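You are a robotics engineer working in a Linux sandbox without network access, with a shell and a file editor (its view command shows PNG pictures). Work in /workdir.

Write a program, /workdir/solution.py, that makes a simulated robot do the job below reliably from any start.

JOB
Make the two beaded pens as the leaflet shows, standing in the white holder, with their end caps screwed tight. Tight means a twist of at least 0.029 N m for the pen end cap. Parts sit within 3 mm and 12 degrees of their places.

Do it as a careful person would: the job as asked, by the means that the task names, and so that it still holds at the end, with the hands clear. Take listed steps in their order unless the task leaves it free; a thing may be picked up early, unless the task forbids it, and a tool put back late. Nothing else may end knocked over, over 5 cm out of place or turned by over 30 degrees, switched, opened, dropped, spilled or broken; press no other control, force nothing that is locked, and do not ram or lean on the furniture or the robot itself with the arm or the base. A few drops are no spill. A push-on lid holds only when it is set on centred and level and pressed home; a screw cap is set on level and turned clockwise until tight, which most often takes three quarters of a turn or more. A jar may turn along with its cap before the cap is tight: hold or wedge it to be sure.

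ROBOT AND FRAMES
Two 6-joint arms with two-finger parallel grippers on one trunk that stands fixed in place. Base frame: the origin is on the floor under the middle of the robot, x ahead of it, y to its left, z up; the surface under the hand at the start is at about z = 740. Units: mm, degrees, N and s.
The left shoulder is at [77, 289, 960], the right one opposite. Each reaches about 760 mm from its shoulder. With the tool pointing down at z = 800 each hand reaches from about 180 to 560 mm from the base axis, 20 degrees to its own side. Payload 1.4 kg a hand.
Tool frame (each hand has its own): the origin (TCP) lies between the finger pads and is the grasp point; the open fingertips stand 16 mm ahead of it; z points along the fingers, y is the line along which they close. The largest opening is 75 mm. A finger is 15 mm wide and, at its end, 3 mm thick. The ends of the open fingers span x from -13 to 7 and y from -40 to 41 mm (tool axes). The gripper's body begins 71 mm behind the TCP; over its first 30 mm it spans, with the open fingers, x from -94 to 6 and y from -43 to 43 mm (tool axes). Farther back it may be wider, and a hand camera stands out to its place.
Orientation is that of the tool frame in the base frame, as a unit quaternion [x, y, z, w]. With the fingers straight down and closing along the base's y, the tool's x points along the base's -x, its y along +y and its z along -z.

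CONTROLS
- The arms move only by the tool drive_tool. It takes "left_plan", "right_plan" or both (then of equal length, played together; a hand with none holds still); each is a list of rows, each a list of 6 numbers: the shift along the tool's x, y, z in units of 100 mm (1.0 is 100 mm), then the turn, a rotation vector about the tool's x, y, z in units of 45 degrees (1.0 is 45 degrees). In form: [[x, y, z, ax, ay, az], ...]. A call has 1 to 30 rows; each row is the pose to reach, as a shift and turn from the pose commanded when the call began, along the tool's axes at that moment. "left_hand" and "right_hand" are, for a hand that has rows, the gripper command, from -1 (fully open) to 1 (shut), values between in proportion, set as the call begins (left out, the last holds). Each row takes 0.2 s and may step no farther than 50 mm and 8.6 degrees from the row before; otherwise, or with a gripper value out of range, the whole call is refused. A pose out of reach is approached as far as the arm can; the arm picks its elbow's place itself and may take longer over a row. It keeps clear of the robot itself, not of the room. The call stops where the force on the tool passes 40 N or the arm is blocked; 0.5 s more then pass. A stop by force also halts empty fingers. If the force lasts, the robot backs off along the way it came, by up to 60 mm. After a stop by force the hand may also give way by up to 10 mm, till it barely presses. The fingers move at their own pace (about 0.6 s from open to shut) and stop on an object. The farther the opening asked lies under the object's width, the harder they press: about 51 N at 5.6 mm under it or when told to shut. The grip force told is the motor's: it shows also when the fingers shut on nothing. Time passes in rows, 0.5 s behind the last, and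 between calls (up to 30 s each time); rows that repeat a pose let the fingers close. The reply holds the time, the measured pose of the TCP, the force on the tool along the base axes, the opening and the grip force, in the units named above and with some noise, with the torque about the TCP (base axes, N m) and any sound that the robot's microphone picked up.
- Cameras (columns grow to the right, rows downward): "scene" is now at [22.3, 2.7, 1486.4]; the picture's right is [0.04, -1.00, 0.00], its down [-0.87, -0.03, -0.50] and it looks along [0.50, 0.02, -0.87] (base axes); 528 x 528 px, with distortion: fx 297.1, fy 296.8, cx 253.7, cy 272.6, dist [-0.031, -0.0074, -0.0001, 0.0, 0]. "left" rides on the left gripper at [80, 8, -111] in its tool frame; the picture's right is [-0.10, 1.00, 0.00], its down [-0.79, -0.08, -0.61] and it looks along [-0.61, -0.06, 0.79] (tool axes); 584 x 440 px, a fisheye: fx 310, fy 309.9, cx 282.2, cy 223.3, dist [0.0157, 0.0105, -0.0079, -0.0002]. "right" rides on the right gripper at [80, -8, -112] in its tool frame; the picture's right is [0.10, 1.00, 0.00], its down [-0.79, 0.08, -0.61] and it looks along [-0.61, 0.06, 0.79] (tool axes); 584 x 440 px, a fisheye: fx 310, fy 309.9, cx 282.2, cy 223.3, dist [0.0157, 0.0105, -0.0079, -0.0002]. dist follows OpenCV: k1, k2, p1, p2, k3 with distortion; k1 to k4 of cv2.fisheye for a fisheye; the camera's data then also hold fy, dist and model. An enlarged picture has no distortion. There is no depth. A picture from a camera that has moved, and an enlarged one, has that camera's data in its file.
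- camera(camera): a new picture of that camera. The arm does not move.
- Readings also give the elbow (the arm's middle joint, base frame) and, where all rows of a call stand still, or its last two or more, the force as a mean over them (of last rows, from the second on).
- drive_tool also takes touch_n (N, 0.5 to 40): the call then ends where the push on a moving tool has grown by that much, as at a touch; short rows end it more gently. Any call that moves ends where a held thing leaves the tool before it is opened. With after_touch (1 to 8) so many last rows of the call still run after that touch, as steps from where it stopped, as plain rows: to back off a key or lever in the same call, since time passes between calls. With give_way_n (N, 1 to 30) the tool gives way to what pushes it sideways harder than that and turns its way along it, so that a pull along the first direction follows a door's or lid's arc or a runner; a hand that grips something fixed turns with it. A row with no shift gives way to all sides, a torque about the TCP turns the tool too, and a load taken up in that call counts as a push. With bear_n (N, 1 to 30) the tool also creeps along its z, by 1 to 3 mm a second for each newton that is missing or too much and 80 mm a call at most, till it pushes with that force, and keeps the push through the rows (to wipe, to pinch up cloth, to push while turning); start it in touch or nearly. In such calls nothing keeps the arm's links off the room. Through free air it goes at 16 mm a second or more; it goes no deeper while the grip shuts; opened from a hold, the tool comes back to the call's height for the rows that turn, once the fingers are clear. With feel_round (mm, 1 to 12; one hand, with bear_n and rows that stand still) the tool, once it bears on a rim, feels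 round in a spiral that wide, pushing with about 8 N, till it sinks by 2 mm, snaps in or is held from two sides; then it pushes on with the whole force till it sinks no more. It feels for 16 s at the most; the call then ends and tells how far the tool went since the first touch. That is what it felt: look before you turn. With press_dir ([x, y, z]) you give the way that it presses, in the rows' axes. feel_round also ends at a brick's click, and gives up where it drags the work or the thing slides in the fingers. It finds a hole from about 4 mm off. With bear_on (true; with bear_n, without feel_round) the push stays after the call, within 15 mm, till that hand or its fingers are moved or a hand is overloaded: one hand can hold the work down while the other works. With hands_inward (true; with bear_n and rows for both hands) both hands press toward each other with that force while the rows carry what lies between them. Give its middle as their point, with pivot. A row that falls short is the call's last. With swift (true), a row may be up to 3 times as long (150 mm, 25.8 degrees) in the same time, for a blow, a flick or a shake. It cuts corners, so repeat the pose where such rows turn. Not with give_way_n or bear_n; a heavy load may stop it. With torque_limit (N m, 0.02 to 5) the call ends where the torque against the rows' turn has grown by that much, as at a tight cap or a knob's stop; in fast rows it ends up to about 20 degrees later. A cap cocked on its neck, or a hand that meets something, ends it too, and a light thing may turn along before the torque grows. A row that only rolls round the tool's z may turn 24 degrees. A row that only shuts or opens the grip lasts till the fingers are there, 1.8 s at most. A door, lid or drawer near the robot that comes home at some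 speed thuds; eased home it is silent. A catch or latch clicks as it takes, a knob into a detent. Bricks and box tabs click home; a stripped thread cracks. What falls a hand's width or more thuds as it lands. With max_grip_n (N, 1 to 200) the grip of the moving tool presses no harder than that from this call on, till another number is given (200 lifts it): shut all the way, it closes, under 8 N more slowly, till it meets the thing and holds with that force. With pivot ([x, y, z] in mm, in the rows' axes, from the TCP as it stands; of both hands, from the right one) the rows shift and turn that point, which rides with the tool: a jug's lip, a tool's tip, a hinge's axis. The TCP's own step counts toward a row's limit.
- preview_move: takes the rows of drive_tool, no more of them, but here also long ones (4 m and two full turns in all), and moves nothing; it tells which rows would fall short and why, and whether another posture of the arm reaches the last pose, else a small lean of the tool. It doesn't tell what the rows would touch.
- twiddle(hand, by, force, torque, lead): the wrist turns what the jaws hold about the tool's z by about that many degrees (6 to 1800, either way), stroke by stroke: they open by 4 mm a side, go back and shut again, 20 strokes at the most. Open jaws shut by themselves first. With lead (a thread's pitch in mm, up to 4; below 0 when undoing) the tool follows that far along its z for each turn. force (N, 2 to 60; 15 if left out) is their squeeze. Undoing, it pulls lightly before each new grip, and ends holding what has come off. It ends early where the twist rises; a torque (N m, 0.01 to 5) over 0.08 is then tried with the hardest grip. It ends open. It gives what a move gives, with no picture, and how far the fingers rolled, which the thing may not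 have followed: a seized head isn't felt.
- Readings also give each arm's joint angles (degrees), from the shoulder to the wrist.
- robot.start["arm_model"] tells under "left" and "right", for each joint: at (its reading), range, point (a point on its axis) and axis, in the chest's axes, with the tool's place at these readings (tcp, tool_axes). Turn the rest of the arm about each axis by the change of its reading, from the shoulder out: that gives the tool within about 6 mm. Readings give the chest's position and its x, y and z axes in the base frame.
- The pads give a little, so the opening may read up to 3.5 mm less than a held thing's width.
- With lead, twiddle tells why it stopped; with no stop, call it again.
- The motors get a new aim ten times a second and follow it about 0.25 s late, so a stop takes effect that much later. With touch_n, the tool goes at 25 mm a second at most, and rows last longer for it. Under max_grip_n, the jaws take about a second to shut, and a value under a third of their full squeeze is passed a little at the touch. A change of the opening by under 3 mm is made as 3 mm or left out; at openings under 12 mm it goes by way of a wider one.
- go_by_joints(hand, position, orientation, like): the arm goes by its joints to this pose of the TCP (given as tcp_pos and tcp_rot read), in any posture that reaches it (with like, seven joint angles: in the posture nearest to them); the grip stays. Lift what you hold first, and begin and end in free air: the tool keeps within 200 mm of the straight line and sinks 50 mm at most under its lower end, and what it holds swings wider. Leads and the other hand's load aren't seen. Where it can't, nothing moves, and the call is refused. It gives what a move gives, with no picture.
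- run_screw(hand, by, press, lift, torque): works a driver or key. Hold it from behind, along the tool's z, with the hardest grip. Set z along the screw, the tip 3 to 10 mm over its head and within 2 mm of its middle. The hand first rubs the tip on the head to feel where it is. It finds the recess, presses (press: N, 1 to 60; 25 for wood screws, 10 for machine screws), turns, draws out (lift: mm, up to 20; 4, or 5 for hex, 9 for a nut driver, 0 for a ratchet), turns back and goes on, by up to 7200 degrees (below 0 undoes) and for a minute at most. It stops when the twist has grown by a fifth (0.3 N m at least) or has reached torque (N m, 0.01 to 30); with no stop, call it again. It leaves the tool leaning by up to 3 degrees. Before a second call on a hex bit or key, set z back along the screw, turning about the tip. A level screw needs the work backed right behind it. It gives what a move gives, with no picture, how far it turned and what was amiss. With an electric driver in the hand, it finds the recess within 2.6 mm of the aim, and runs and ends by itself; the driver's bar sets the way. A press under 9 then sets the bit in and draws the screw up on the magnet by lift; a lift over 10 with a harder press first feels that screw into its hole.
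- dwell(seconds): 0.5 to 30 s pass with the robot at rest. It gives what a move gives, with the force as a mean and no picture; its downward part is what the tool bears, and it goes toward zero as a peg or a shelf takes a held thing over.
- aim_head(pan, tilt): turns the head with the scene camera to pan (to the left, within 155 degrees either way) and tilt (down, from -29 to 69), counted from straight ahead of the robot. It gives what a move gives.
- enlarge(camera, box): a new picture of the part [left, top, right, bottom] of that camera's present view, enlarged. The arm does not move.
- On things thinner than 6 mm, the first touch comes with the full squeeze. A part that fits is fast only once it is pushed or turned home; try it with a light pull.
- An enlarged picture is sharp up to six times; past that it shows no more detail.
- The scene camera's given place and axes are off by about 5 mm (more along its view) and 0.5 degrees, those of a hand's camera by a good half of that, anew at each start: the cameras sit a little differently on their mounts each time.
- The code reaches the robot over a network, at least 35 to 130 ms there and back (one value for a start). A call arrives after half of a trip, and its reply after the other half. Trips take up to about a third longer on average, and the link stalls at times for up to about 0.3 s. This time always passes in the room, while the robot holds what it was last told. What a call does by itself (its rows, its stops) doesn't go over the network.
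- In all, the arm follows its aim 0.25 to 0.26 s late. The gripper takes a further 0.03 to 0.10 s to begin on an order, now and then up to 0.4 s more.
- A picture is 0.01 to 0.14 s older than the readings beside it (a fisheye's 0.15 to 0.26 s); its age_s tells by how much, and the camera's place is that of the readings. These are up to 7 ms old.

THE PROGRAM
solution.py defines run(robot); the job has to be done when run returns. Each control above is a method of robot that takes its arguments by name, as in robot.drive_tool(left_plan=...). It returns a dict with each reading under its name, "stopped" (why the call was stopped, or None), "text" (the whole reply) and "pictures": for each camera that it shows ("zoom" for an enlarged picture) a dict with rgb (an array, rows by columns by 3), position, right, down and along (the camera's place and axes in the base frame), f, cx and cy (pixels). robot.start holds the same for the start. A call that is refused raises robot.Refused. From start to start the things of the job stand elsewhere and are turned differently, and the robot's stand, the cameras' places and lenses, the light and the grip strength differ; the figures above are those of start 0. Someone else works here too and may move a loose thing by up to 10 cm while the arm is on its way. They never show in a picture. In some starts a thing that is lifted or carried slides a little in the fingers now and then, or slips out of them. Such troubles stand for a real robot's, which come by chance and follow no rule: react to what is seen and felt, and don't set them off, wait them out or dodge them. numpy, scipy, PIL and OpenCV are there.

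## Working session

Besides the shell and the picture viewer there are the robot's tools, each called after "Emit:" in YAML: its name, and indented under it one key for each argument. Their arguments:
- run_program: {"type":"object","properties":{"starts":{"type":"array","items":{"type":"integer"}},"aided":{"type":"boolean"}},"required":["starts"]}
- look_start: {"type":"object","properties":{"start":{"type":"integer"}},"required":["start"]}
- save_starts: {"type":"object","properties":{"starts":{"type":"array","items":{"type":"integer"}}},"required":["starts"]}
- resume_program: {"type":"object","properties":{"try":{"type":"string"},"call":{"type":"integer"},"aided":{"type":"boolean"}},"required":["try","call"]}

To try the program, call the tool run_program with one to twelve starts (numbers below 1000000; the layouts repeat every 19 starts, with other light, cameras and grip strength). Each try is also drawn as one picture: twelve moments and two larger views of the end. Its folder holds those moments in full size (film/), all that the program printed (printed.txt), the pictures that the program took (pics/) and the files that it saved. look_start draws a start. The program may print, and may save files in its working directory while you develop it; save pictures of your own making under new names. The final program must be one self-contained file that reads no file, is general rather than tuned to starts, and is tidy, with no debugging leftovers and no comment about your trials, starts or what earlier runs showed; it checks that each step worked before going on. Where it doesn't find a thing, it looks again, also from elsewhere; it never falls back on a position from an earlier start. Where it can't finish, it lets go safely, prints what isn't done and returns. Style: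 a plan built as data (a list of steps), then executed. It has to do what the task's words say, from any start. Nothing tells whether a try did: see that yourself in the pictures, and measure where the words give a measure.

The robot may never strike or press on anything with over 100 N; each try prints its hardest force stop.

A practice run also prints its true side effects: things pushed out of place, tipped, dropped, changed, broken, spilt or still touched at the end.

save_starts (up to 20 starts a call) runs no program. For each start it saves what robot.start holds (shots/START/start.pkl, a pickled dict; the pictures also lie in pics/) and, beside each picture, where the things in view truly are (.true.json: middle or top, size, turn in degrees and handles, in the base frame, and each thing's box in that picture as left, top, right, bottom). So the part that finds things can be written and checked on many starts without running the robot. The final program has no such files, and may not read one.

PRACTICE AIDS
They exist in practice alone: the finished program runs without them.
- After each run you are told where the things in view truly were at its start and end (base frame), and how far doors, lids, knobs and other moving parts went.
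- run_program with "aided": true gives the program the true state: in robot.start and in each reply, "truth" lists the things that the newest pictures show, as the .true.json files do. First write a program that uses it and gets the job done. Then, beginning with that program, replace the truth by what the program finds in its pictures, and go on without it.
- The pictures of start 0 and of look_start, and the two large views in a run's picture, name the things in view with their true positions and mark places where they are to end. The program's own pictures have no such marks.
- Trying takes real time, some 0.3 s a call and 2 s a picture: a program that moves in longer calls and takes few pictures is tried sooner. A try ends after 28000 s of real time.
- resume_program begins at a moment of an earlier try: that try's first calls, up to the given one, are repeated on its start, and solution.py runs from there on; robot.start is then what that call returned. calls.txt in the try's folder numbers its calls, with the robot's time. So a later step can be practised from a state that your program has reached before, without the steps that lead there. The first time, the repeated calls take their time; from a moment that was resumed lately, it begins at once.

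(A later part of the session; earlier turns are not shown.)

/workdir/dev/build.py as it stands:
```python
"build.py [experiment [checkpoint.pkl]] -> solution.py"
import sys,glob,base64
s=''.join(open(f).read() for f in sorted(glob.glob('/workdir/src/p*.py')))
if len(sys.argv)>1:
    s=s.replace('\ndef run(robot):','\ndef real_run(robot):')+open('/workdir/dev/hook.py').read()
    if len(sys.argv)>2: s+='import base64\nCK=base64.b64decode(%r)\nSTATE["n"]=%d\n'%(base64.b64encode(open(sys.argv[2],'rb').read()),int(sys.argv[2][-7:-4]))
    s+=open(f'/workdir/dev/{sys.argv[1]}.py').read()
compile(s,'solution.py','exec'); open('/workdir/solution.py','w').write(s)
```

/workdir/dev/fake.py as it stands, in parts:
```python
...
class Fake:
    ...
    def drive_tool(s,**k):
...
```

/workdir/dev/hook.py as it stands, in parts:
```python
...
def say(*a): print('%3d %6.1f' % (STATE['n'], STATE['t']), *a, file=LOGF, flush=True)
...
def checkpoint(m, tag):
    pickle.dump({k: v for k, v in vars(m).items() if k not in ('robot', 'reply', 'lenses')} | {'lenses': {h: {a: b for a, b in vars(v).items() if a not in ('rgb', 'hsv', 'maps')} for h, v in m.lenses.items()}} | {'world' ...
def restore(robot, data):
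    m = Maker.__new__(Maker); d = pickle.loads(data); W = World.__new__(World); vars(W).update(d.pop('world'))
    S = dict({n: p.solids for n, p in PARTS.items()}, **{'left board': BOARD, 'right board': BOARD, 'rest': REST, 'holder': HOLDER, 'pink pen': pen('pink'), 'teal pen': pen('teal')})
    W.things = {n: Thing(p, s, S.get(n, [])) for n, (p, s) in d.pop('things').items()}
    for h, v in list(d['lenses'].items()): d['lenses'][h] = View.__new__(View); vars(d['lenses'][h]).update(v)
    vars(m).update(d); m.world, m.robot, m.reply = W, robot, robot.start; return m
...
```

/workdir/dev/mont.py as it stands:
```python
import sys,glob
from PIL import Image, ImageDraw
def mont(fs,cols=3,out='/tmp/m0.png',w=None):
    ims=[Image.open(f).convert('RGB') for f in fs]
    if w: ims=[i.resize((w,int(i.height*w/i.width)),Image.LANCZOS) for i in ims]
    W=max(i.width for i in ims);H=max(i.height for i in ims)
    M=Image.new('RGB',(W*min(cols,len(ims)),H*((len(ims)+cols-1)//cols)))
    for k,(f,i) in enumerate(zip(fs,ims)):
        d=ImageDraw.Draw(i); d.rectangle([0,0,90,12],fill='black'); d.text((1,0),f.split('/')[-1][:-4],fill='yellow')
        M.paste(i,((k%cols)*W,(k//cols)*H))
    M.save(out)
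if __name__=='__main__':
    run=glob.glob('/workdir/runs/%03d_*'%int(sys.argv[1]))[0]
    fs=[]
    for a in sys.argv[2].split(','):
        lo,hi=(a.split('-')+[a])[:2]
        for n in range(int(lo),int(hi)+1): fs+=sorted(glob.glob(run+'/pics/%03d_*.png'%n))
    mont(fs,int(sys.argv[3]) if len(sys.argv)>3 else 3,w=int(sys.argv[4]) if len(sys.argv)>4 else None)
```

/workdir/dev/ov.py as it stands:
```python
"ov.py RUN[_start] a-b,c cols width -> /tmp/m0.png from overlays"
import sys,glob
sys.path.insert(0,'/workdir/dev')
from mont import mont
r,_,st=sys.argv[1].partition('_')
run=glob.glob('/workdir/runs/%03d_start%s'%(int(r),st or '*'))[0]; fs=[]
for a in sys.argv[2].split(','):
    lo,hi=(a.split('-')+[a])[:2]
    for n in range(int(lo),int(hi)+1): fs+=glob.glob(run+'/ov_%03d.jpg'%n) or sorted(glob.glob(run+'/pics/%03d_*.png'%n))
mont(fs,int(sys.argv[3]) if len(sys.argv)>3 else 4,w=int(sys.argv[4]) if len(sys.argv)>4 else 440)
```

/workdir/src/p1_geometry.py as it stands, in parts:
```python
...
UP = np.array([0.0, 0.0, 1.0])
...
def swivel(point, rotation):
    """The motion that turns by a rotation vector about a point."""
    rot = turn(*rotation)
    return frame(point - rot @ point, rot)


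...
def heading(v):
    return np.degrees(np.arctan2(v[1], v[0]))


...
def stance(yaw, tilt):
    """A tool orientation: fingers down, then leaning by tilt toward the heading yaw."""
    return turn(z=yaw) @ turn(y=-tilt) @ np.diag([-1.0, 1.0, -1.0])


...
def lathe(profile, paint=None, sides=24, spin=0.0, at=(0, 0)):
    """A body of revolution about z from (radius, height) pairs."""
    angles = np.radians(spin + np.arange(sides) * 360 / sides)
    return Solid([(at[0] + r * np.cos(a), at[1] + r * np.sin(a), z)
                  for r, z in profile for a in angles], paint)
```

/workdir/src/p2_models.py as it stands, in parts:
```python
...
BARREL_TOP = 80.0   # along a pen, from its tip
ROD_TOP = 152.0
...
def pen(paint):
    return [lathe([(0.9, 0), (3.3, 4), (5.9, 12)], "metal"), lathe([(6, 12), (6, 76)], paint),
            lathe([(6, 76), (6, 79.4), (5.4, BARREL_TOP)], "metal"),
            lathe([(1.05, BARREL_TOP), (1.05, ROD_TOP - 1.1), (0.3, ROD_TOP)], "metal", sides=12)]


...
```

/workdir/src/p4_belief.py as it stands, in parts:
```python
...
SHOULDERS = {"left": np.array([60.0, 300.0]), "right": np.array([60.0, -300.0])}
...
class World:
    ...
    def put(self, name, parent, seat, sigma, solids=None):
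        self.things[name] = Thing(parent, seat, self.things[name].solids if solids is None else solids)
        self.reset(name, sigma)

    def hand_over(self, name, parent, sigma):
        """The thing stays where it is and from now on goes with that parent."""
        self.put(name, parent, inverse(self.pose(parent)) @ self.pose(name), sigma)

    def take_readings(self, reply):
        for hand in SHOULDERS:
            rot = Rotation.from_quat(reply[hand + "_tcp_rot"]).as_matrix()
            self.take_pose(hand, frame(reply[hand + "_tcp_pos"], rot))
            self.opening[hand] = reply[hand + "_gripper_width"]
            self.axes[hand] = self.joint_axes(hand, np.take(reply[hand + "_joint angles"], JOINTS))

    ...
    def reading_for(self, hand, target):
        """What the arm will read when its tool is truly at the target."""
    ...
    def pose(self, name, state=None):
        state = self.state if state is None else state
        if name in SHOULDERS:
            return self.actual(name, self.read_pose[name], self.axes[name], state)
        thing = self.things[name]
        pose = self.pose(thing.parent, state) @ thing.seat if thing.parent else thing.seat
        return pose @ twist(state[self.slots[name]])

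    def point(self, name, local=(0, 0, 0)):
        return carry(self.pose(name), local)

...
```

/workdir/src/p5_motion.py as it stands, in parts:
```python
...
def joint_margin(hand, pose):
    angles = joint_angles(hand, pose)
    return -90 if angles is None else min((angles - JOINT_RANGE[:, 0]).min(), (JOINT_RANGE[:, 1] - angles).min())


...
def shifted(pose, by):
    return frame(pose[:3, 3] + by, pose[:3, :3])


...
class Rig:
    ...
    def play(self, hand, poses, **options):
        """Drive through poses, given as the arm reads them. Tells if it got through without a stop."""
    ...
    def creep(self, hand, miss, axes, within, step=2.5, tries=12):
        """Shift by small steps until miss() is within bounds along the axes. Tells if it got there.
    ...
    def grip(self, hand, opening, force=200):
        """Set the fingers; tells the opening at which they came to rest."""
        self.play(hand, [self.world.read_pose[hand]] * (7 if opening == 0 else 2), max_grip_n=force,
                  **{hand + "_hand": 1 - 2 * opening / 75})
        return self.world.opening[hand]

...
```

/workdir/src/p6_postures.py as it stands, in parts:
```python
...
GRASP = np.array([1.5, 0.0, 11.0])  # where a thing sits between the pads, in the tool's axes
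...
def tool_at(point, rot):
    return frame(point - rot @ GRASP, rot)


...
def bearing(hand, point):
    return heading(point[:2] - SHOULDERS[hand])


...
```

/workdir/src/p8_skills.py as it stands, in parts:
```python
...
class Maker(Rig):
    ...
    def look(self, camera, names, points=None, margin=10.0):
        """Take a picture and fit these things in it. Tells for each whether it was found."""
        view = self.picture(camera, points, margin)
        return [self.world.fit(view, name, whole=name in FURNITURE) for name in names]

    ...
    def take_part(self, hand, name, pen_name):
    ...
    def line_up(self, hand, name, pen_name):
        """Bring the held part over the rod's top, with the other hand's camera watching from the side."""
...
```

View /tmp/m0.png

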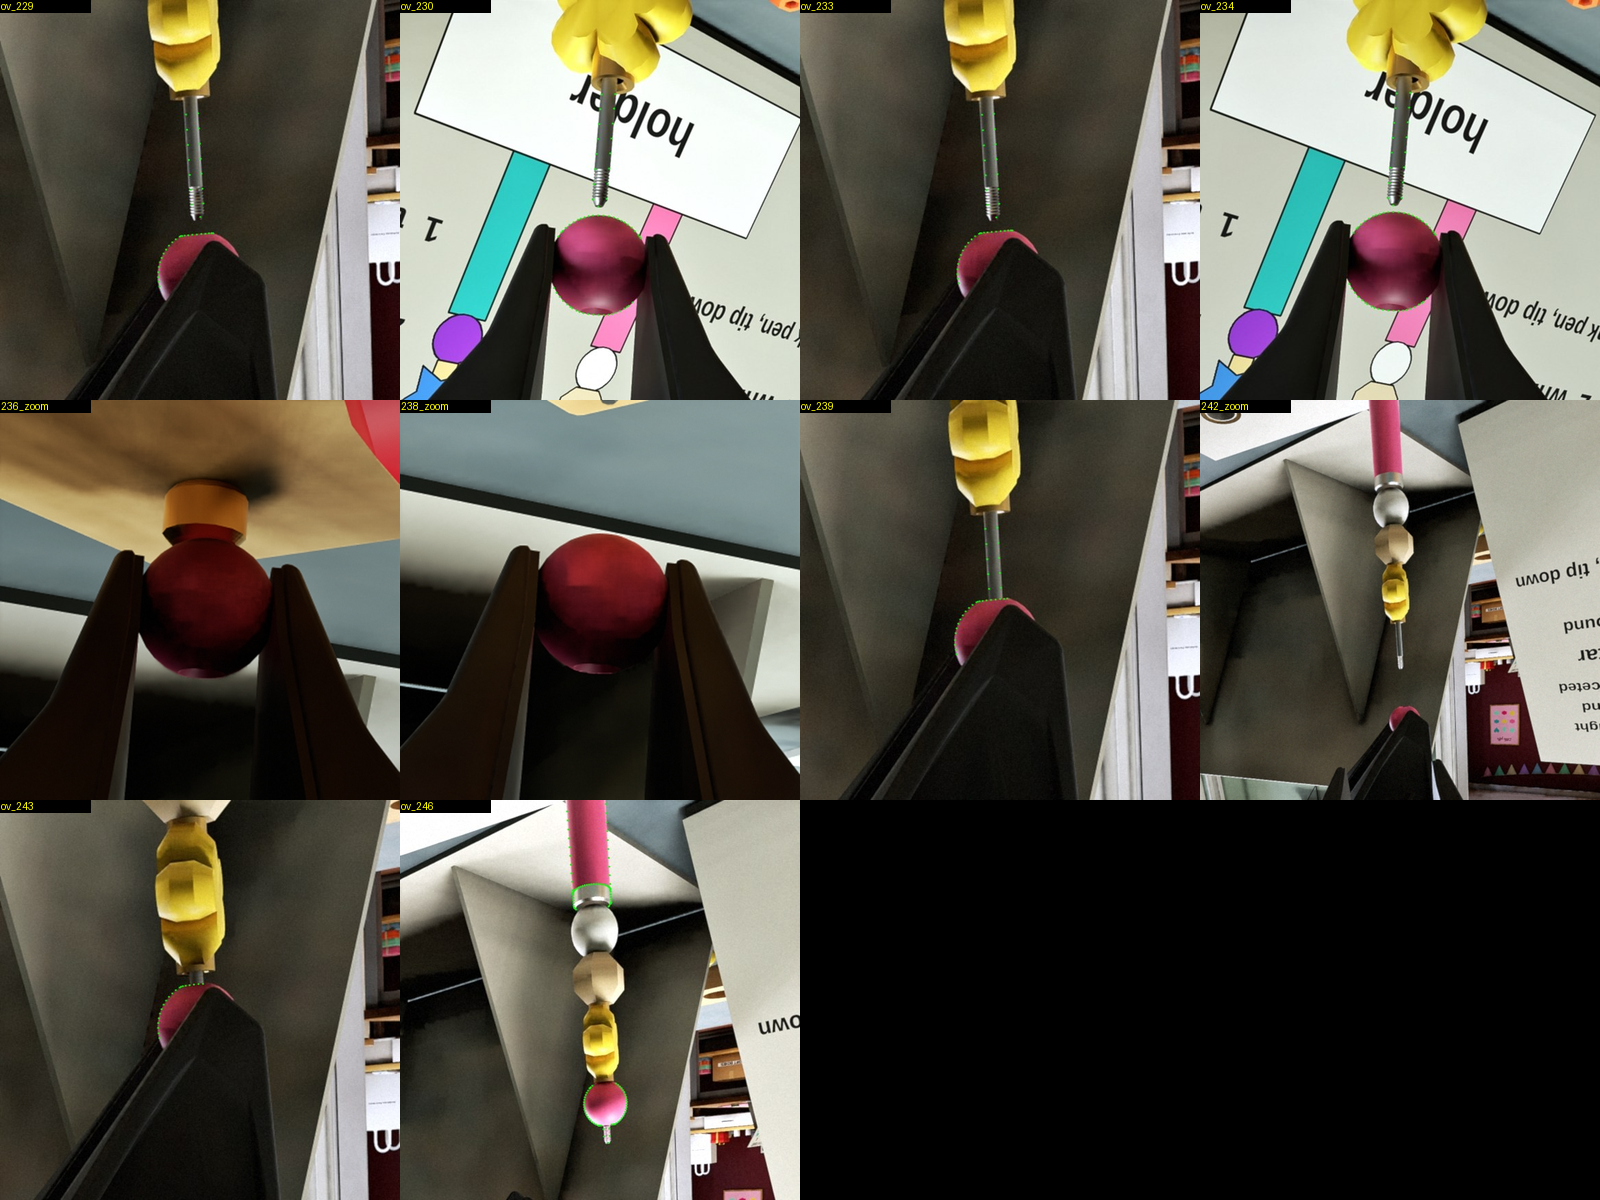

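```bash
cd /workdir && cat > dev/x2.py <<'E'
def tell(tag):
    T=[r for r in REC if r[2].get('truth')][-1][2]['truth']
    say('TRUTH',tag,[{k:v for k,v in t.items() if k not in('box','size')} for t in T if t['name'] in('pen end cap','beadable pen','pen holder') and t['centre'][2]>759 and (t['centre'][2]>800 or t['name']=='pen holder')])
def main(robot):
    m=restore(robot,CK); W=m.world; W.take_readings(robot.drive_tool(right_plan=[[0]*6]))
    hand,name,pn='right','right cap','pink pen'; watcher='left'
    m.take_part(hand,name,pn)
    top=W.point(pn,ROD_TOP*UP); tilt=np.degrees(np.arccos(-m.put[2,2])); b=bearing(hand,top)
    say('tilt',tilt,[(a,round(joint_margin(hand,tool_at(top+6*UP,stance(b+a,tilt))))) for a in range(-70,71,10)])
    m.put=stance(b+35,tilt)
    miss=m.line_up(hand,name,pn); tell('lined'); checkpoint(m,'lined')
    def see(tag):
        m.look(watcher,[pn,name],[W.point(pn,z*UP) for z in (130,170)]); tell(tag); say('miss',miss(0),robot.r and m.reply[hand+'_wrist_torque'])
    for k in range(7):
        m.play(hand,[shifted(W.read_pose[hand],np.r_[0.6*miss(0)[:2],-2.5])]*3); see('down')
        if m.reply[hand+'_wrist_force'][2]>2.5: break
    checkpoint(m,'on')
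    for k in range(3):
        p=W.pose(hand); c=W.point(name)
        m.play(hand,[W.reading_for(hand,shifted(swivel(c,(0,0,-a))@p,-3*UP)) for a in list(range(5,26,5))+[25,25]]); see('turn')
E
python3 dev/build.py x2 runs/009_start2/ck_246.pkl; tail -3 runs/009_start2/calls.txt | cut -c1-200
```

```text
244 299.8 s drive_tool
245 301.2 s drive_tool
246 301.3 s enlarge
```

Emit:
resume_program:
  try: "runs/009_start2"
  call: 246
  aided: true

```text
start 2: the program ran to its end; ended at 335 s after 25 calls; force stops 0; side effects: pen cap is still touched; picture: runs/010_start2/film.png
truly, at the start (base frame, mm): pen holder middle [488.0, 78.0, 760.0], turned 78.0 degrees; beadable pen middle [344.0, 128.0, 764.0], turned -83.0 degrees; round bead middle [537.0, 310.0, 769.0], turned -69.0 degrees; faceted bead middle [376.0, -201.0, 769.0], turned -120.0 degrees; flower bead middle [500.0, 238.0, 774.0], turned -69.0 degrees; round bead middle [483.0, -136.0, 769.0], turned -120.0 degrees; beadable pen middle [387.0, 133.0, 764.0], turned -83.0 degrees; round bead middle [428.0, -231.0, 769.0], turned -120.0 degrees; star bead middle [431.0, -106.0, 774.0], turned -120.0 degrees; faceted bead middle [557.0, 258.0, 769.0], turned -69.0 degrees; round bead middle [462.0, 340.0, 769.0], turned -69.0 degrees; pen end cap middle [481.0, 289.0, 769.0], turned -69.0 degrees; pen end cap middle [455.0, -183.0, 769.0], turned -120.0 degrees; short divider middle [390.0, -620.0, 764.0], turned -90.0 degrees; long divider middle [430.0, -620.0, 764.0], turned -90.0 degrees; short divider middle [470.0, -620.0, 764.0], turned -90.0 degrees
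truly, at the end (base frame, mm): pen holder middle [488.0, 78.0, 760.0], turned 78.0 degrees; beadable pen middle [497.0, 116.0, 822.0], turned -36.0 degrees; round bead middle [497.0, 116.0, 833.0], turned -91.0 degrees; faceted bead middle [497.0, 117.0, 847.0], turned -78.0 degrees; flower bead middle [496.0, 117.0, 866.0], turned -25.0 degrees; round bead middle [497.0, 116.0, 885.0], turned -97.0 degrees; beadable pen middle [387.0, 133.0, 764.0], turned -159.0 degrees; round bead middle [427.0, -230.0, 769.0], turned -120.0 degrees; star bead middle [431.0, -105.0, 774.0], turned -120.0 degrees; faceted bead middle [556.0, 259.0, 769.0], turned -69.0 degrees; round bead middle [461.0, 340.0, 769.0], turned -69.0 degrees; pen end cap middle [481.0, 289.0, 769.0], turned -69.0 degrees; pen end cap middle [452.0, -182.0, 793.0], turned -121.0 degrees; pin board middle [429.0, -168.0, 754.0], turned -120.0 degrees; heart bead middle [403.0, -153.0, 774.0], turned -120.0 degrees; pen rest middle [365.0, 134.0, 752.0], turned -83.0 degrees
bot))
         ~~~~^^^^^^^^^^^^^^^^^
  File "solution.py", line 1164, in main
    miss=m.line_up(hand,name,pn); tell('lined'); checkpoint(m,'lined')
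  File "solution.py", line 1127, in g
    say('==', name, *[x for x in a if isinstance(x, str)]); r = f(s, *a, **k); return r
                                                                ~^^^^^^^^^^^^
  File "solution.py", line 1056, in line_up
    self.travel(hand, over)
    ~~~~~~~~~~~^^^^^^^^^^^^
  File "solution.py", line 793, in travel
    raise Trouble("no free way for the %s arm" % hand)
<run_path>.Trouble: no free way for the right arm
```

```bash
cd /workdir && cut -c1-250 runs/010_start2/log.txt | head -60; wc -l solution.py
```

```text
247  302.0 == take_part right right cap pink pen
247  302.0 == park left
248  305.4 play left 14  at [ 357.7  339.9 1067. ] err [ 0.69 -1.92 -2.25] 0.5 F [-0.4, 0.0, -1.2] w 27.4 0.0  
249  307.6 play right 2 {'max_grip_n': 200, 'right_hand': 0.36} at [472.5  88.7 928.1] err [-0.4 -0.3 -0.3] 0.2 F [-0.4, -0.1, 0.0] w 23.7 0.1  
250  310.8 play right 13  at [ 431.2 -194.5  815. ] err [-0.27  0.32  0.61] 0.4 F [1.7, 0.5, -0.2] w 23.7 0.2  
251  310.8    fit right right FAIL 0.38 [ 0.59 -0.1  -0.21 -0.02  0.01  0.01]
251  310.8    fit right right board OK 0.79 [ 0.16  1.48 -2.35  0.14 -0.17  0.08]
252  313.3 play right 8  at [ 449.3 -189.3  784.8] err [-0.12 -1.15  2.69] 0.3 F [-0.1, -0.1, 0.6] w 23.7 0.1  
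253  313.3    fit right right cap OK 0.98 [-0.27 -0.35  0.02 -0.35 -0.06 -0.15]
254  314.6 play right 3  at [ 450.5 -188.1  782.4] err [ 0.6  -0.3   0.12] 0.2 F [-0.2, -0.1, 0.7] w 23.7 0.1  
255  315.8 play right 3  at [ 451.6 -187.1  779.7] err [ 0.04 -0.01 -0.44] 0.2 F [-2.1, 0.1, 0.5] w 23.7 0.1  
256  316.9 play right 3  at [ 452.6 -187.1  778.9] err [-0.57 -0.58  1.06] 0.1 F [-0.4, 0.3, 1.2] w 23.7 0.0  
257  318.1 play right 3  at [ 453.7 -186.1  776.5] err [ 0.16  0.25 -1.04] 0.1 F [-1.7, -0.1, 0.0] w 23.7 0.0  
258  319.2 play right 3  at [ 453.7 -186.   776.6] err [ 0.28  0.2  -0.95] 0.1 F [-0.5, -0.5, 0.4] w 23.7 0.1  
259  320.6 play right 3  at [ 453.8 -186.   776.7] err [ 0.36  0.26 -0.86] 0.0 F [0.7, 0.5, 0.3] w 23.7 0.1  
260  321.7 play right 3  at [ 453.8 -186.   776.7] err [ 0.58  0.21 -0.69] 0.0 F [0.1, -0.8, 0.0] w 23.7 0.0  
261  322.9 play right 3  at [ 454.  -186.5  778.1] err [ 0.78 -0.29  0.71] 0.1 F [0.6, 0.0, 0.1] w 23.7 0.0  
262  322.9    fit right right cap OK 1.00 [-0.91 -0.74 -0.17 -0.17 -0.33  0.29]
263  324.2 play right 3  at [ 453.8 -186.2  778.3] err [ 0.2  -0.02  0.35] 0.2 F [-0.3, 0.6, -0.9] w 23.7 0.1  
264  324.2    fit right right cap OK 0.98 [-0.55 -0.38 -0.16 -0.19 -0.35  0.13]
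265  325.5 play right 3  at [ 454.  -185.8  778.2] err [0.75 0.38 0.2 ] 0.1 F [-0.1, 0.2, -0.4] w 23.7 0.3  
266  325.5    fit right right cap OK 0.98 [ 0.01  0.38  0.07 -0.21 -0.29  0.11]
267  328.6 play right 7 {'max_grip_n': 15, 'right_hand': 1.0} at [ 453.6 -185.4  778.5] err [0.48 0.28 0.53] 0.2 F [0.7, -0.5, 0.3] w 11.1 16.7  
268  328.6    fit right right cap OK 0.92 [-0.37 -1.08  0.28  0.23  0.21 -0.02]
269  331.3 play right 10  at [ 451.5 -185.9  802.3] err [-1.9  -0.36 -0.51] 0.2 F [0.9, 0.2, 0.2] w 11.1 16.3  
270  331.3    fit right right cap OK 0.89 [ 0.13 -0.22  0.18  1.62  1.26  0.08]
270  331.3 tilt 42.0 [(-70, -90), (-60, -90), (-50, -90), (-40, -3), (-30, 14), (-20, 22), (-10, 26), (0, 27), (10, 26), (20, 22), (30, 14), (40, -3), (50, -90), (60, -90), (70, -90)]
270  331.3 == line_up right right cap pink pen
271  334.8 play left 13  at [407.4  99.6 932.9] err [-1.51  2.76 -1.15] 0.3 F [-0.2, 0.7, -0.3] w 27.4 0.0  
271  334.8 Traceback (most recent call last):
  File "solution.py", line 1148, in run
    try: main(Recorder(robot))
         ~~~~^^^^^^^^^^^^^^^^^
  File "solution.py", line 1164, in main
    miss=m.line_up(hand,name,pn); tell('lined'); checkpoint(m,'lined')
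  File "solution.py", line 1127, in g
    say('==', name, *[x for x in a if isinstance(x, str)]); r = f(s, *a, **k); return r
                                                                ~^^^^^^^^^^^^
  File "solution.py", line 1056, in line_up
    self.travel(hand, over)
    ~~~~~~~~~~~^^^^^^^^^^^^
  File "solution.py", line 793, in travel
    raise Trouble("no free way for the %s arm" % hand)
<run_path>.Trouble: no free way for the right arm

1173 solution.py
```

```bash
cd /workdir && cat > /tmp/tab.py <<'E'
import glob
for f in sorted(glob.glob('/workdir/src/p[1-6]*.py')): exec(open(f).read())
for hand,top in (('right',(497,116,898)),('right',(480,39,898)),('left',(497,116,898)),('right',(590,100,898)),('left',(590,100,898)),('right',(590,-80,898)),('right',(430,-80,898)),('right',(430,20,898))):
    top=np.array(top,float); b=bearing(hand,top); out=[]
    for tilt in range(0,81,8):
        ok=[a for a in range(-120,121,5) if joint_margin(hand,tool_at(top+8*UP,stance(b+a,tilt)))>5]
        out.append(f'{tilt}:{min(ok)}..{max(ok)}' if ok else f'{tilt}:-')
    print(hand,top,round(np.linalg.norm(top[:2]-SHOULDERS[hand])),round(b),' '.join(out))
E
python3 /tmp/tab.py
```

```text
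right [497. 116. 898.] 603 44 0:- 8:- 16:- 24:- 32:- 40:-30..30 48:-45..45 56:-55..55 64:-60..60 72:-60..60 80:-65..65
right [480.  39. 898.] 540 39 0:- 8:- 16:- 24:-30..30 32:-55..55 40:-60..60 48:-65..65 56:-70..70 64:-70..70 72:-70..70 80:-70..70
left [497. 116. 898.] 474 -23 0:-115..115 8:-75..75 16:-85..85 24:-85..85 32:-80..80 40:-80..80 48:-80..80 56:-80..80 64:-75..75 72:-75..75 80:-70..70
right [590. 100. 898.] 664 37 0:- 8:- 16:- 24:- 32:- 40:- 48:- 56:-30..30 64:-40..40 72:-50..50 80:-55..55
left [590. 100. 898.] 566 -21 0:- 8:- 16:- 24:- 32:-35..35 40:-50..50 48:-60..60 56:-65..65 64:-65..65 72:-65..65 80:-70..70
right [590. -80. 898.] 574 23 0:- 8:- 16:- 24:- 32:-25..25 40:-45..45 48:-55..55 56:-60..60 64:-65..65 72:-65..65 80:-70..70
right [430. -80. 898.] 430 31 0:-115..115 8:-115..115 16:-110..110 24:-100..100 32:-90..90 40:-90..90 48:-85..85 56:-80..80 64:-80..80 72:-75..75 80:-70..70
right [430.  20. 898.] 489 41 0:-115..115 8:- 16:-70..70 24:-75..75 32:-80..80 40:-80..80 48:-80..80 56:-75..75 64:-75..75 72:-75..75 80:-70..70
```

```bash
cd /workdir && sed -i "s/hand,name,pn='right','right cap','pink pen'; watcher='left'/hand,name,pn='left','left cap','pink pen'; watcher='right'/; s/m.put=stance(b+35,tilt)/m.put=stance(b+30,tilt)/" dev/x2.py && python3 dev/build.py x2 runs/009_start2/ck_246.pkl
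```

```text
(no output)
```

Emit:
resume_program:
  try: "runs/009_start2"
  call: 246
  aided: true

```text
start 2: the program ran to its end; ended at 355 s after 45 calls; force stops 0; side effects: pen cap is still touched; picture: runs/011_start2/film.png
truly, at the start (base frame, mm): pen holder middle [488.0, 78.0, 760.0], turned 78.0 degrees; beadable pen middle [344.0, 128.0, 764.0], turned -83.0 degrees; round bead middle [537.0, 310.0, 769.0], turned -69.0 degrees; faceted bead middle [376.0, -201.0, 769.0], turned -120.0 degrees; flower bead middle [500.0, 238.0, 774.0], turned -69.0 degrees; round bead middle [483.0, -136.0, 769.0], turned -120.0 degrees; beadable pen middle [387.0, 133.0, 764.0], turned -83.0 degrees; round bead middle [428.0, -231.0, 769.0], turned -120.0 degrees; star bead middle [431.0, -106.0, 774.0], turned -120.0 degrees; faceted bead middle [557.0, 258.0, 769.0], turned -69.0 degrees; round bead middle [462.0, 340.0, 769.0], turned -69.0 degrees; pen end cap middle [481.0, 289.0, 769.0], turned -69.0 degrees; pen end cap middle [455.0, -183.0, 769.0], turned -120.0 degrees; short divider middle [390.0, -620.0, 764.0], turned -90.0 degrees; long divider middle [430.0, -620.0, 764.0], turned -90.0 degrees; short divider middle [470.0, -620.0, 764.0], turned -90.0 degrees
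truly, at the end (base frame, mm): pen holder middle [488.0, 78.0, 760.0], turned 78.0 degrees; beadable pen middle [499.0, 115.0, 822.0], turned -43.0 degrees; round bead middle [499.0, 115.0, 833.0], turned -99.0 degrees; faceted bead middle [500.0, 115.0, 847.0], turned -85.0 degrees; flower bead middle [499.0, 114.0, 866.0], turned -32.0 degrees; round bead middle [501.0, 113.0, 885.0], turned -105.0 degrees; beadable pen middle [387.0, 133.0, 764.0], turned -159.0 degrees; star bead middle [431.0, -105.0, 774.0], turned -120.0 degrees; faceted bead middle [556.0, 259.0, 769.0], turned -69.0 degrees; round bead middle [461.0, 340.0, 769.0], turned -70.0 degrees; pen end cap middle [501.0, 113.0, 900.0], turned -134.0 degrees; pen rest middle [365.0, 134.0, 752.0], turned -83.0 degrees; pin board middle [508.0, 299.0, 754.0], turned -69.0 degrees; heart bead middle [403.0, -153.0, 774.0], turned -120.0 degrees; cube bead middle [517.0, 361.0, 768.0], turned -70.0 degrees; pin board middle [429.0, -168.0, 754.0], turned -120.0 degrees
```

```bash
cd /workdir && awk '/line_up/,0' runs/011_start2/log.txt | cut -c1-420 | sed "s/'name': //g; s/'centre': //g"; python3 dev/ov.py 011 270-292 5 360
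```

```text
261  323.7 == line_up left left cap pink pen
263  329.9 play right 24  at [482.4  34.7 949.9] err [-0.09  0.24 -0.29] 0.3 F [-1.2, 0.1, -0.1] w 34.8 0.0  
264  333.4 play left 14  at [498.3 116.8 934.6] err [-0.46  0.49  4.82] 0.9 F [-1.6, 0.6, 0.1] w 10.7 16.4  
265  333.4    fit right pink pen OK 0.94 [ 1.29 -0.14  0.09 -0.1  -0.21 -0.  ]
265  333.4    fit right left cap OK 0.91 [-0.87 -1.29 -0.49  0.85  0.65  0.13]
266  333.4    fit left pink pen OK 0.88 [ 1.54  1.06 -0.94  0.07  0.24 -0.06]
266  333.4    fit left left cap OK 0.95 [ 0.12  0.05 -0.13 -0.08 -0.19 -0.05]
267  335.0 play left 3  at [498.1 116.5 932.5] err [-0.78 -0.42  0.76] 0.2 F [-0.8, -0.1, 0.2] w 10.7 15.7  
268  336.4 play left 3  at [500.6 116.3 931.8] err [ 1.52 -0.82  2.3 ] 0.4 F [0.6, -0.4, 0.7] w 10.7 15.7  
269  337.6 play left 3  at [498.9 117.4 927.4] err [-0.53  0.46 -1.5 ] 0.3 F [-0.6, -0.5, 0.3] w 10.7 16.0  
270  338.8 play left 3  at [498.5 117.5 924.1] err [-0.61  0.28 -0.3 ] 0.0 F [-0.6, -0.3, 0.3] w 10.7 16.3  
271  339.9 play left 3  at [499.3 117.5 923.5] err [0.29 0.2  1.44] 0.2 F [-0.2, 0.2, 0.5] w 10.7 15.5  
272  339.9    fit right pink pen FAIL 0.00 [0. 0. 0. 0. 0. 0.]
272  339.9    fit right left cap OK 0.93 [ 0.04 -0.37 -0.14  0.11  0.78 -0.07]
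273  339.9    fit left pink pen FAIL 0.00 [0. 0. 0. 0. 0. 0.]
273  339.9    fit left left cap OK 0.98 [-0.05 -0.21  0.08  0.2  -0.26 -0.14]
274  341.4 play left 3  at [500.1 117.4 920.7] err [0.82 0.2  0.21] 0.3 F [-0.7, -0.4, 0.3] w 10.7 16.0  
275  342.7 play left 3  at [498.9 117.2 918.1] err [-0.53  0.17 -1.05] 0.3 F [-0.6, -0.5, -1.2] w 10.7 16.0  
276  342.7    fit right pink pen FAIL 0.00 [0. 0. 0. 0. 0. 0.]
276  342.7    fit right left cap OK 0.96 [-0.21  0.32  0.94 -0.42 -0.05  0.13]
277  342.7    fit left pink pen FAIL 0.00 [0. 0. 0. 0. 0. 0.]
277  342.7    fit left left cap OK 0.97 [-0.06 -0.15  0.08  0.14 -0.17 -0.16]
277  342.7 TRUTH lined [{'pen holder', [488.0, 78.0, 760.0], 'yaw': 78.0, 'tilt': 0, 'foot_top_z': [740.0, 780.0]}, {'beadable pen', [497.0, 116.0, 822.0], 'yaw': -36.0, 'tilt': 0, 'foot_top_z': [746.0, 898.0]}, {'pen end cap', [497.0, 117.0, 906.0], 'yaw': -55.0, 'tilt': 0, 'foot_top_z': [899.0, 913.0]}]
277  342.7 CHECKPOINT lined
278  344.2 play left 3  at [499.  116.7 917.5] err [-0.35 -0.56  1.53] 0.1 F [0.3, -0.1, 0.4] w 10.7 15.9  
279  344.2    fit right pink pen FAIL 0.00 [0. 0. 0. 0. 0. 0.]
279  344.2    fit right left cap OK 0.91 [ 0.06  0.25 -0.07 -0.34 -0.13  0.11]
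279  344.2 TRUTH down [{'pen holder', [488.0, 78.0, 760.0], 'yaw': 78.0, 'tilt': 0, 'foot_top_z': [740.0, 780.0]}, {'beadable pen', [497.0, 116.0, 822.0], 'yaw': -36.0, 'tilt': 0, 'foot_top_z': [746.0, 898.0]}, {'pen end cap', [497.0, 116.0, 905.0], 'yaw': -55.0, 'tilt': 0, 'foot_top_z': [898.0, 912.0]}]
279  344.2 miss [ 0.18  0.45 -1.44] [-0.02, 0.01, 0.03]
280  345.6 play left 3  at [499.9 116.3 913.4] err [ 0.69 -0.77 -1.6 ] 0.2 F [-0.2, 0.6, -0.4] w 10.7 15.4  
281  345.6    fit right pink pen FAIL 0.00 [0. 0. 0. 0. 0. 0.]
281  345.6    fit right left cap OK 0.94 [-0.28 -0.17 -0.17 -0.37 -0.15 -0.23]
281  345.6 TRUTH down [{'pen holder', [488.0, 78.0, 760.0], 'yaw': 78.0, 'tilt': 0, 'foot_top_z': [740.0, 780.0]}, {'beadable pen', [497.0, 116.0, 823.0], 'yaw': -36.0, 'tilt': 0, 'foot_top_z': [747.0, 899.0]}, {'pen end cap', [497.0, 116.0, 901.0], 'yaw': -55.0, 'tilt': 0, 'foot_top_z': [894.0, 908.0]}]
281  345.6 miss [-0.53  0.83  2.72] [0.01, 0.02, 0.02]
282  346.9 play left 3  at [500.7 116.6 912.4] err [ 1.22 -0.4   1.6 ] 0.3 F [-0.4, -1.8, 2.3] w 10.7 16.0  
283  346.9    fit right pink pen FAIL 0.00 [0. 0. 0. 0. 0. 0.]
283  346.9    fit right left cap OK 0.93 [ 0.06  0.23  0.08 -0.33  0.1   0.21]
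283  346.9 TRUTH down [{'pen holder', [488.0, 78.0, 760.0], 'yaw': 78.0, 'tilt': 0, 'foot_top_z': [740.0, 780.0]}, {'beadable pen', [498.0, 116.0, 822.0], 'yaw': -37.0, 'tilt': 1, 'foot_top_z': [746.0, 898.0]}, {'pen end cap', [499.0, 116.0, 900.0], 'yaw': -56.0, 'tilt': 1, 'foot_top_z': [893.0, 907.0]}]
283  346.9 miss [-1.59  0.71  3.63] [0.02, 0.04, 0.04]
284  348.4 play left 3  at [501.9 116.4 912.5] err [ 2.05 -0.72  2.6 ] 0.5 F [0.9, -0.5, 3.3] w 10.7 15.9  
285  348.4    fit right pink pen FAIL 0.00 [0. 0. 0. 0. 0. 0.]
285  348.4    fit right left cap OK 0.94 [-0.08  0.01 -0.13 -0.43  0.2   0.11]
285  348.4 TRUTH down [{'pen holder', [488.0, 78.0, 760.0], 'yaw': 78.0, 'tilt': 0, 'foot_top_z': [740.0, 780.0]}, {'beadable pen', [498.0, 116.0, 822.0], 'yaw': -38.0, 'tilt': 1, 'foot_top_z': [746.0, 898.0]}, {'pen end cap', [500.0, 116.0, 900.0], 'yaw': -57.0, 'tilt': 1, 'foot_top_z': [893.0, 907.0]}]
285  348.4 miss [-2.83  0.97  3.59] [0.0, 0.05, 0.0]
285  348.4 CHECKPOINT on
286  350.5 play left 7  at [504.7 115.1 911.7] err [ 2.36 -1.86  2.46] 1.1 F [0.4, -0.2, 1.9] w 10.7 16.2  
287  350.5    fit right pink pen FAIL 0.00 [0. 0. 0. 0. 0. 0.]
287  350.5    fit right left cap OK 0.80 [-0.86 -0.65  0.66  0.02  0.35 -0.28]
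287  350.5 TRUTH turn [{'pen holder', [488.0, 78.0, 760.0], 'yaw': 78.0, 'tilt': 0, 'foot_top_z': [740.0, 780.0]}, {'beadable pen', [499.0, 116.0, 822.0], 'yaw': -41.0, 'tilt': 3, 'foot_top_z': [746.0, 898.0]}, {'pen end cap', [502.0, 114.0, 900.0], 'yaw': -83.0, 'tilt': 3, 'foot_top_z': [893.0, 907.0]}]
287  350.5 miss [-5.28  2.38  3.89] [0.0, 0.02, 0.02]
288  352.7 play left 7  at [504.6 114.8 911.8] err [-0.19 -0.98  2.95] 0.8 F [-1.6, -0.5, 1.2] w 10.7 16.3  
289  352.7    fit right pink pen FAIL 0.00 [0. 0. 0. 0. 0. 0.]
289  352.7    fit right left cap OK 0.73 [ 0.19 -0.58  0.15 -1.14 -0.37  0.02]
289  352.7 TRUTH turn [{'pen holder', [488.0, 78.0, 760.0], 'yaw': 78.0, 'tilt': 0, 'foot_top_z': [740.0, 780.0]}, {'beadable pen', [499.0, 115.0, 822.0], 'yaw': -42.0, 'tilt': 3, 'foot_top_z': [746.0, 898.0]}, {'pen end cap', [502.0, 113.0, 900.0], 'yaw': -108.0, 'tilt': 3, 'foot_top_z': [893.0, 907.0]}]
289  352.7 miss [-5.06  3.7   4.16] [-0.04, 0.01, 0.01]
290  354.9 play left 7  at [503.9 113.9 911.3] err [-1.1  -1.04  2.7 ] 0.4 F [-0.9, 0.4, 2.5] w 10.7 15.8  
291  354.9    fit right pink pen FAIL 0.00 [0. 0. 0. 0. 0. 0.]
291  354.9    fit right left cap OK 1.00 [-0.7   0.05  0.41 -0.39 -0.69 -0.57]
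291  354.9 TRUTH turn [{'pen holder', [488.0, 78.0, 760.0], 'yaw': 78.0, 'tilt': 0, 'foot_top_z': [740.0, 780.0]}, {'beadable pen', [499.0, 115.0, 822.0], 'yaw': -43.0, 'tilt': 3, 'foot_top_z': [746.0, 898.0]}, {'pen end cap', [501.0, 113.0, 900.0], 'yaw': -134.0, 'tilt': 3, 'foot_top_z': [893.0, 907.0]}]
291  354.9 miss [-4.73  4.86  4.33] [-0.03, 0.0, -0.02]
```

View /tmp/m0.png

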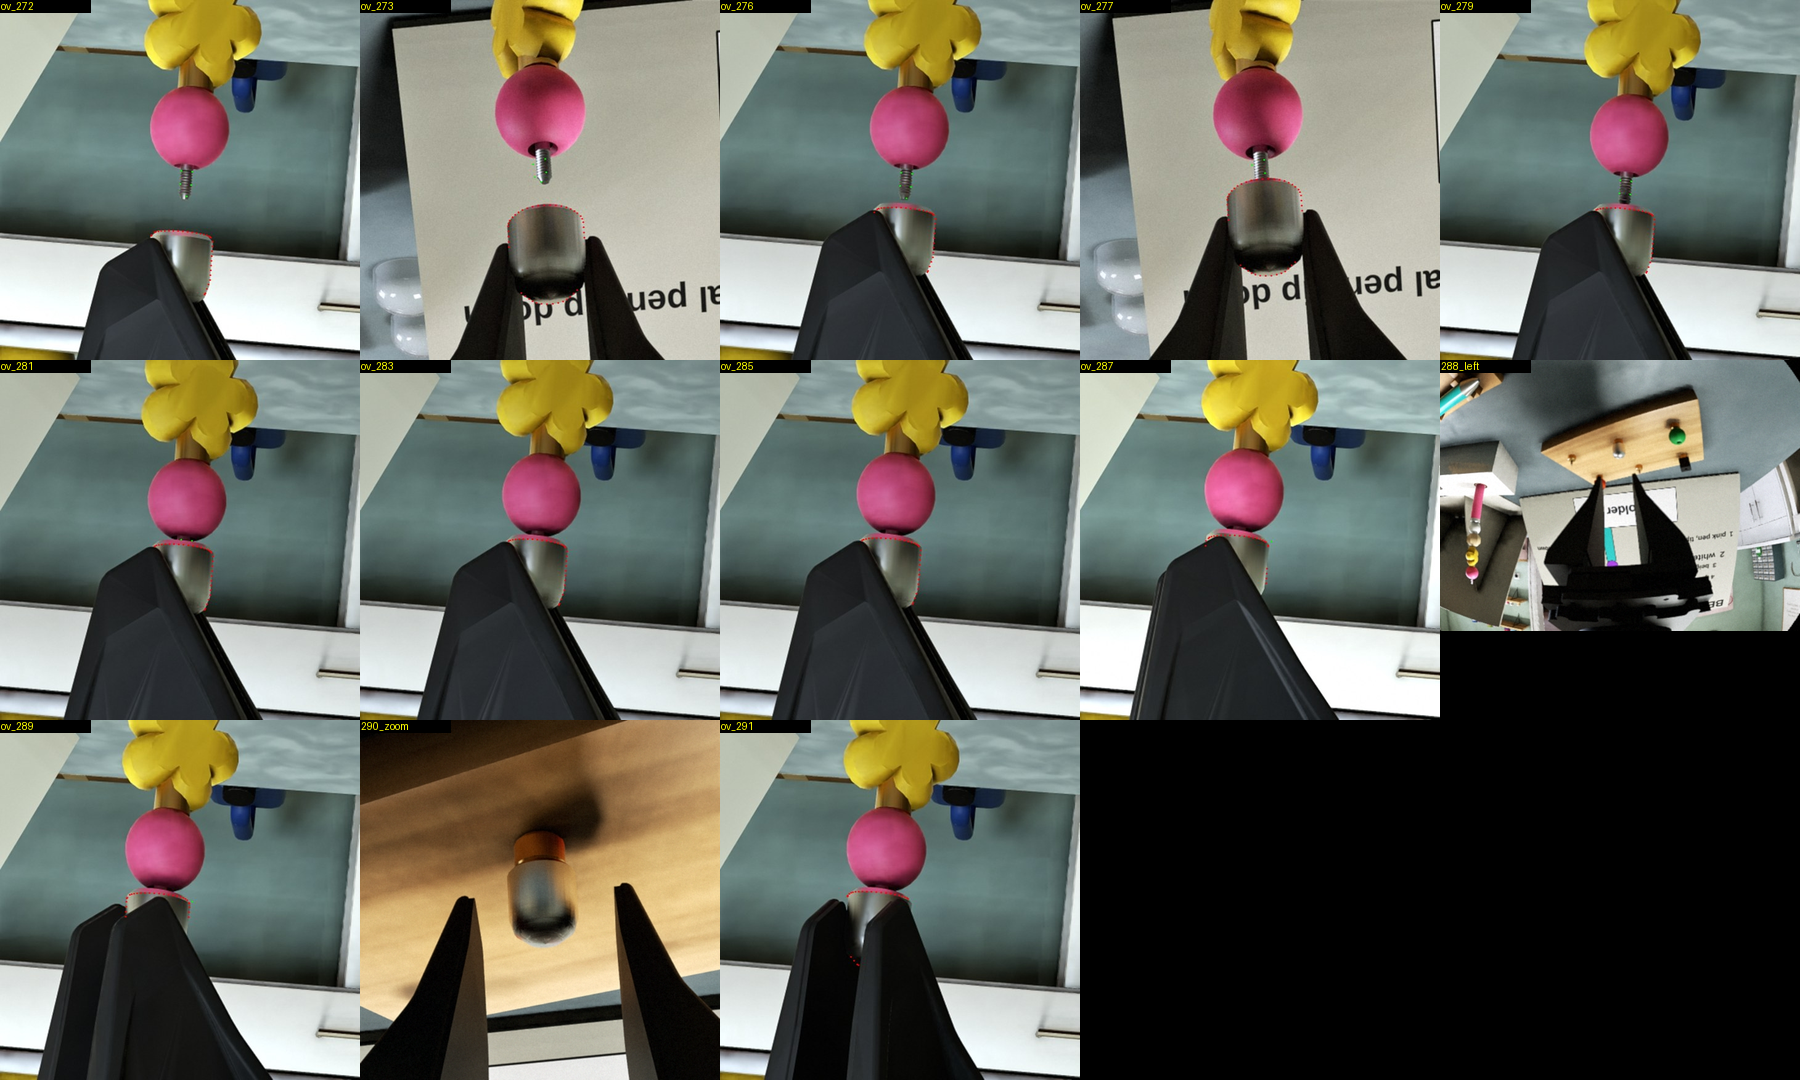

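```bash
cd /workdir && tail -2 runs/011_start2/calls.txt; python3 - <<'E'
p='src/p2_models.py'; s=open(p).read()
s=s.replace("""            lathe([(1.05, BARREL_TOP), (1.05, ROD_TOP - 1.1), (0.3, ROD_TOP)], "metal", sides=12)]""","""            lathe([(1.05, BARREL_TOP), (1.05, ROD_TOP - 7)], "metal", sides=12),
            lathe([(1.05, ROD_TOP - 7.5), (1.05, ROD_TOP - 1.1), (0.3, ROD_TOP)], "metal", sides=12)]""")
open(p,'w').write(s)
E
cat >> dev/hook.py <<'E'
def tell(tag):
    T=[r for r in REC if r[2].get('truth')][-1][2]['truth']
    say('TRUTH',tag,*['%s %s yaw %s tilt %s z %s |'%(t['name'][-6:],t['centre'][:2],t['yaw'],t['tilt'],t['foot_top_z'][0]) for t in T if t['name'] in('pen end cap','beadable pen','pen holder') and (t['centre'][2]>800 or t['name']=='pen holder')])
E
cat > dev/x2.py <<'E'
def main(robot):
    m=restore(robot,CK); W=m.world; W.take_readings(robot.drive_tool(right_plan=[[0]*6]))
    hand,name,pn='left','left cap','pink pen'; watcher='right'
    def see(tag,own=False):
        m.look(watcher,[name],[W.point(pn,z*UP) for z in (130,170)]); tell(tag)
        if own: m.look(hand,[name],[W.point(name,5*UP)],20)
        say('torque',m.reply[hand+'_wrist_torque'], 'cap',W.point(name), 'grasp',W.point(hand,GRASP))
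    home=W.point(pn,(ROD_TOP-5)*UP)
    tilt=np.degrees(np.arccos(-W.pose(hand)[2,2])); b=bearing(hand,home); a0=heading(W.pose(hand)[:3,2])
    def swing(y0,y1,dz,**k):
        ys=np.linspace(y0,y1,int(abs(y1-y0)/6)+2)[1:]
        m.play(hand,[W.reading_for(hand,tool_at(home+(6.5+dz)*UP,stance(y,tilt))) for y in list(ys)+[y1]*2],**k)
    swing(a0,b-45,-2); see('first')
    for k in range(9):
        m.grip(hand,21); W.hand_over(name,'holder',(1,1,.5,1,1,1)); see('open')
        swing(b-45,b+45,0); see('back',True)
        m.creep(hand,lambda:W.point(name,6.5*UP)-W.point(hand,GRASP),np.eye(3),(1,1,1.5),tries=3)
        m.grip(hand,0,15); W.hand_over(name,hand,(1,1,.5,1,1,1)); see('shut')
        swing(b+45,b-45,0); see('turned %d'%k)
    checkpoint(m,'end')
E
python3 dev/build.py x2 runs/011_start2/ck_285.pkl
```

```text
290 354.9 s drive_tool
291 354.9 s enlarge
```

Emit:
resume_program:
  try: "runs/011_start2"
  call: 285
  aided: true

```text
start 2: the program ran to its end; ended at 488 s after 100 calls; force stops 0; side effects: pen cap is still touched; picture: runs/012_start2/film.png
truly, at the start (base frame, mm): pen holder middle [488.0, 78.0, 760.0], turned 78.0 degrees; beadable pen middle [344.0, 128.0, 764.0], turned -83.0 degrees; round bead middle [537.0, 310.0, 769.0], turned -69.0 degrees; faceted bead middle [376.0, -201.0, 769.0], turned -120.0 degrees; flower bead middle [500.0, 238.0, 774.0], turned -69.0 degrees; round bead middle [483.0, -136.0, 769.0], turned -120.0 degrees; beadable pen middle [387.0, 133.0, 764.0], turned -83.0 degrees; round bead middle [428.0, -231.0, 769.0], turned -120.0 degrees; star bead middle [431.0, -106.0, 774.0], turned -120.0 degrees; faceted bead middle [557.0, 258.0, 769.0], turned -69.0 degrees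; round bead middle [462.0, 340.0, 769.0], turned -69.0 degrees; pen end cap middle [481.0, 289.0, 769.0], turned -69.0 degrees; pen end cap middle [455.0, -183.0, 769.0], turned -120.0 degrees; short divider middle [390.0, -620.0, 764.0], turned -90.0 degrees; long divider middle [430.0, -620.0, 764.0], turned -90.0 degrees; short divider middle [470.0, -620.0, 764.0], turned -90.0 degrees
truly, at the end (base frame, mm): pen holder middle [488.0, 78.0, 760.0], turned 78.0 degrees; beadable pen middle [497.0, 116.0, 822.0], turned 116.0 degrees; round bead middle [497.0, 116.0, 833.0], turned 61.0 degrees; faceted bead middle [497.0, 115.0, 847.0], turned 74.0 degrees; flower bead middle [499.0, 114.0, 866.0], turned 127.0 degrees; round bead middle [498.0, 114.0, 885.0], turned 96.0 degrees; beadable pen middle [387.0, 133.0, 764.0], turned -159.0 degrees; round bead middle [427.0, -231.0, 769.0], turned -120.0 degrees; star bead middle [431.0, -105.0, 774.0], turned -120.0 degrees; faceted bead middle [556.0, 259.0, 769.0], turned -69.0 degrees; round bead middle [461.0, 340.0, 769.0], turned -70.0 degrees; pen end cap middle [498.0, 114.0, 900.0], turned 133.0 degrees; pen end cap middle [455.0, -183.0, 769.0], turned -120.0 degrees; pen rest middle [365.0, 134.0, 752.0], turned -83.0 degrees; pin board middle [508.0, 299.0, 754.0], turned -69.0 degrees; heart bead middle [403.0, -153.0, 774.0], turned -120.0 degrees
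```

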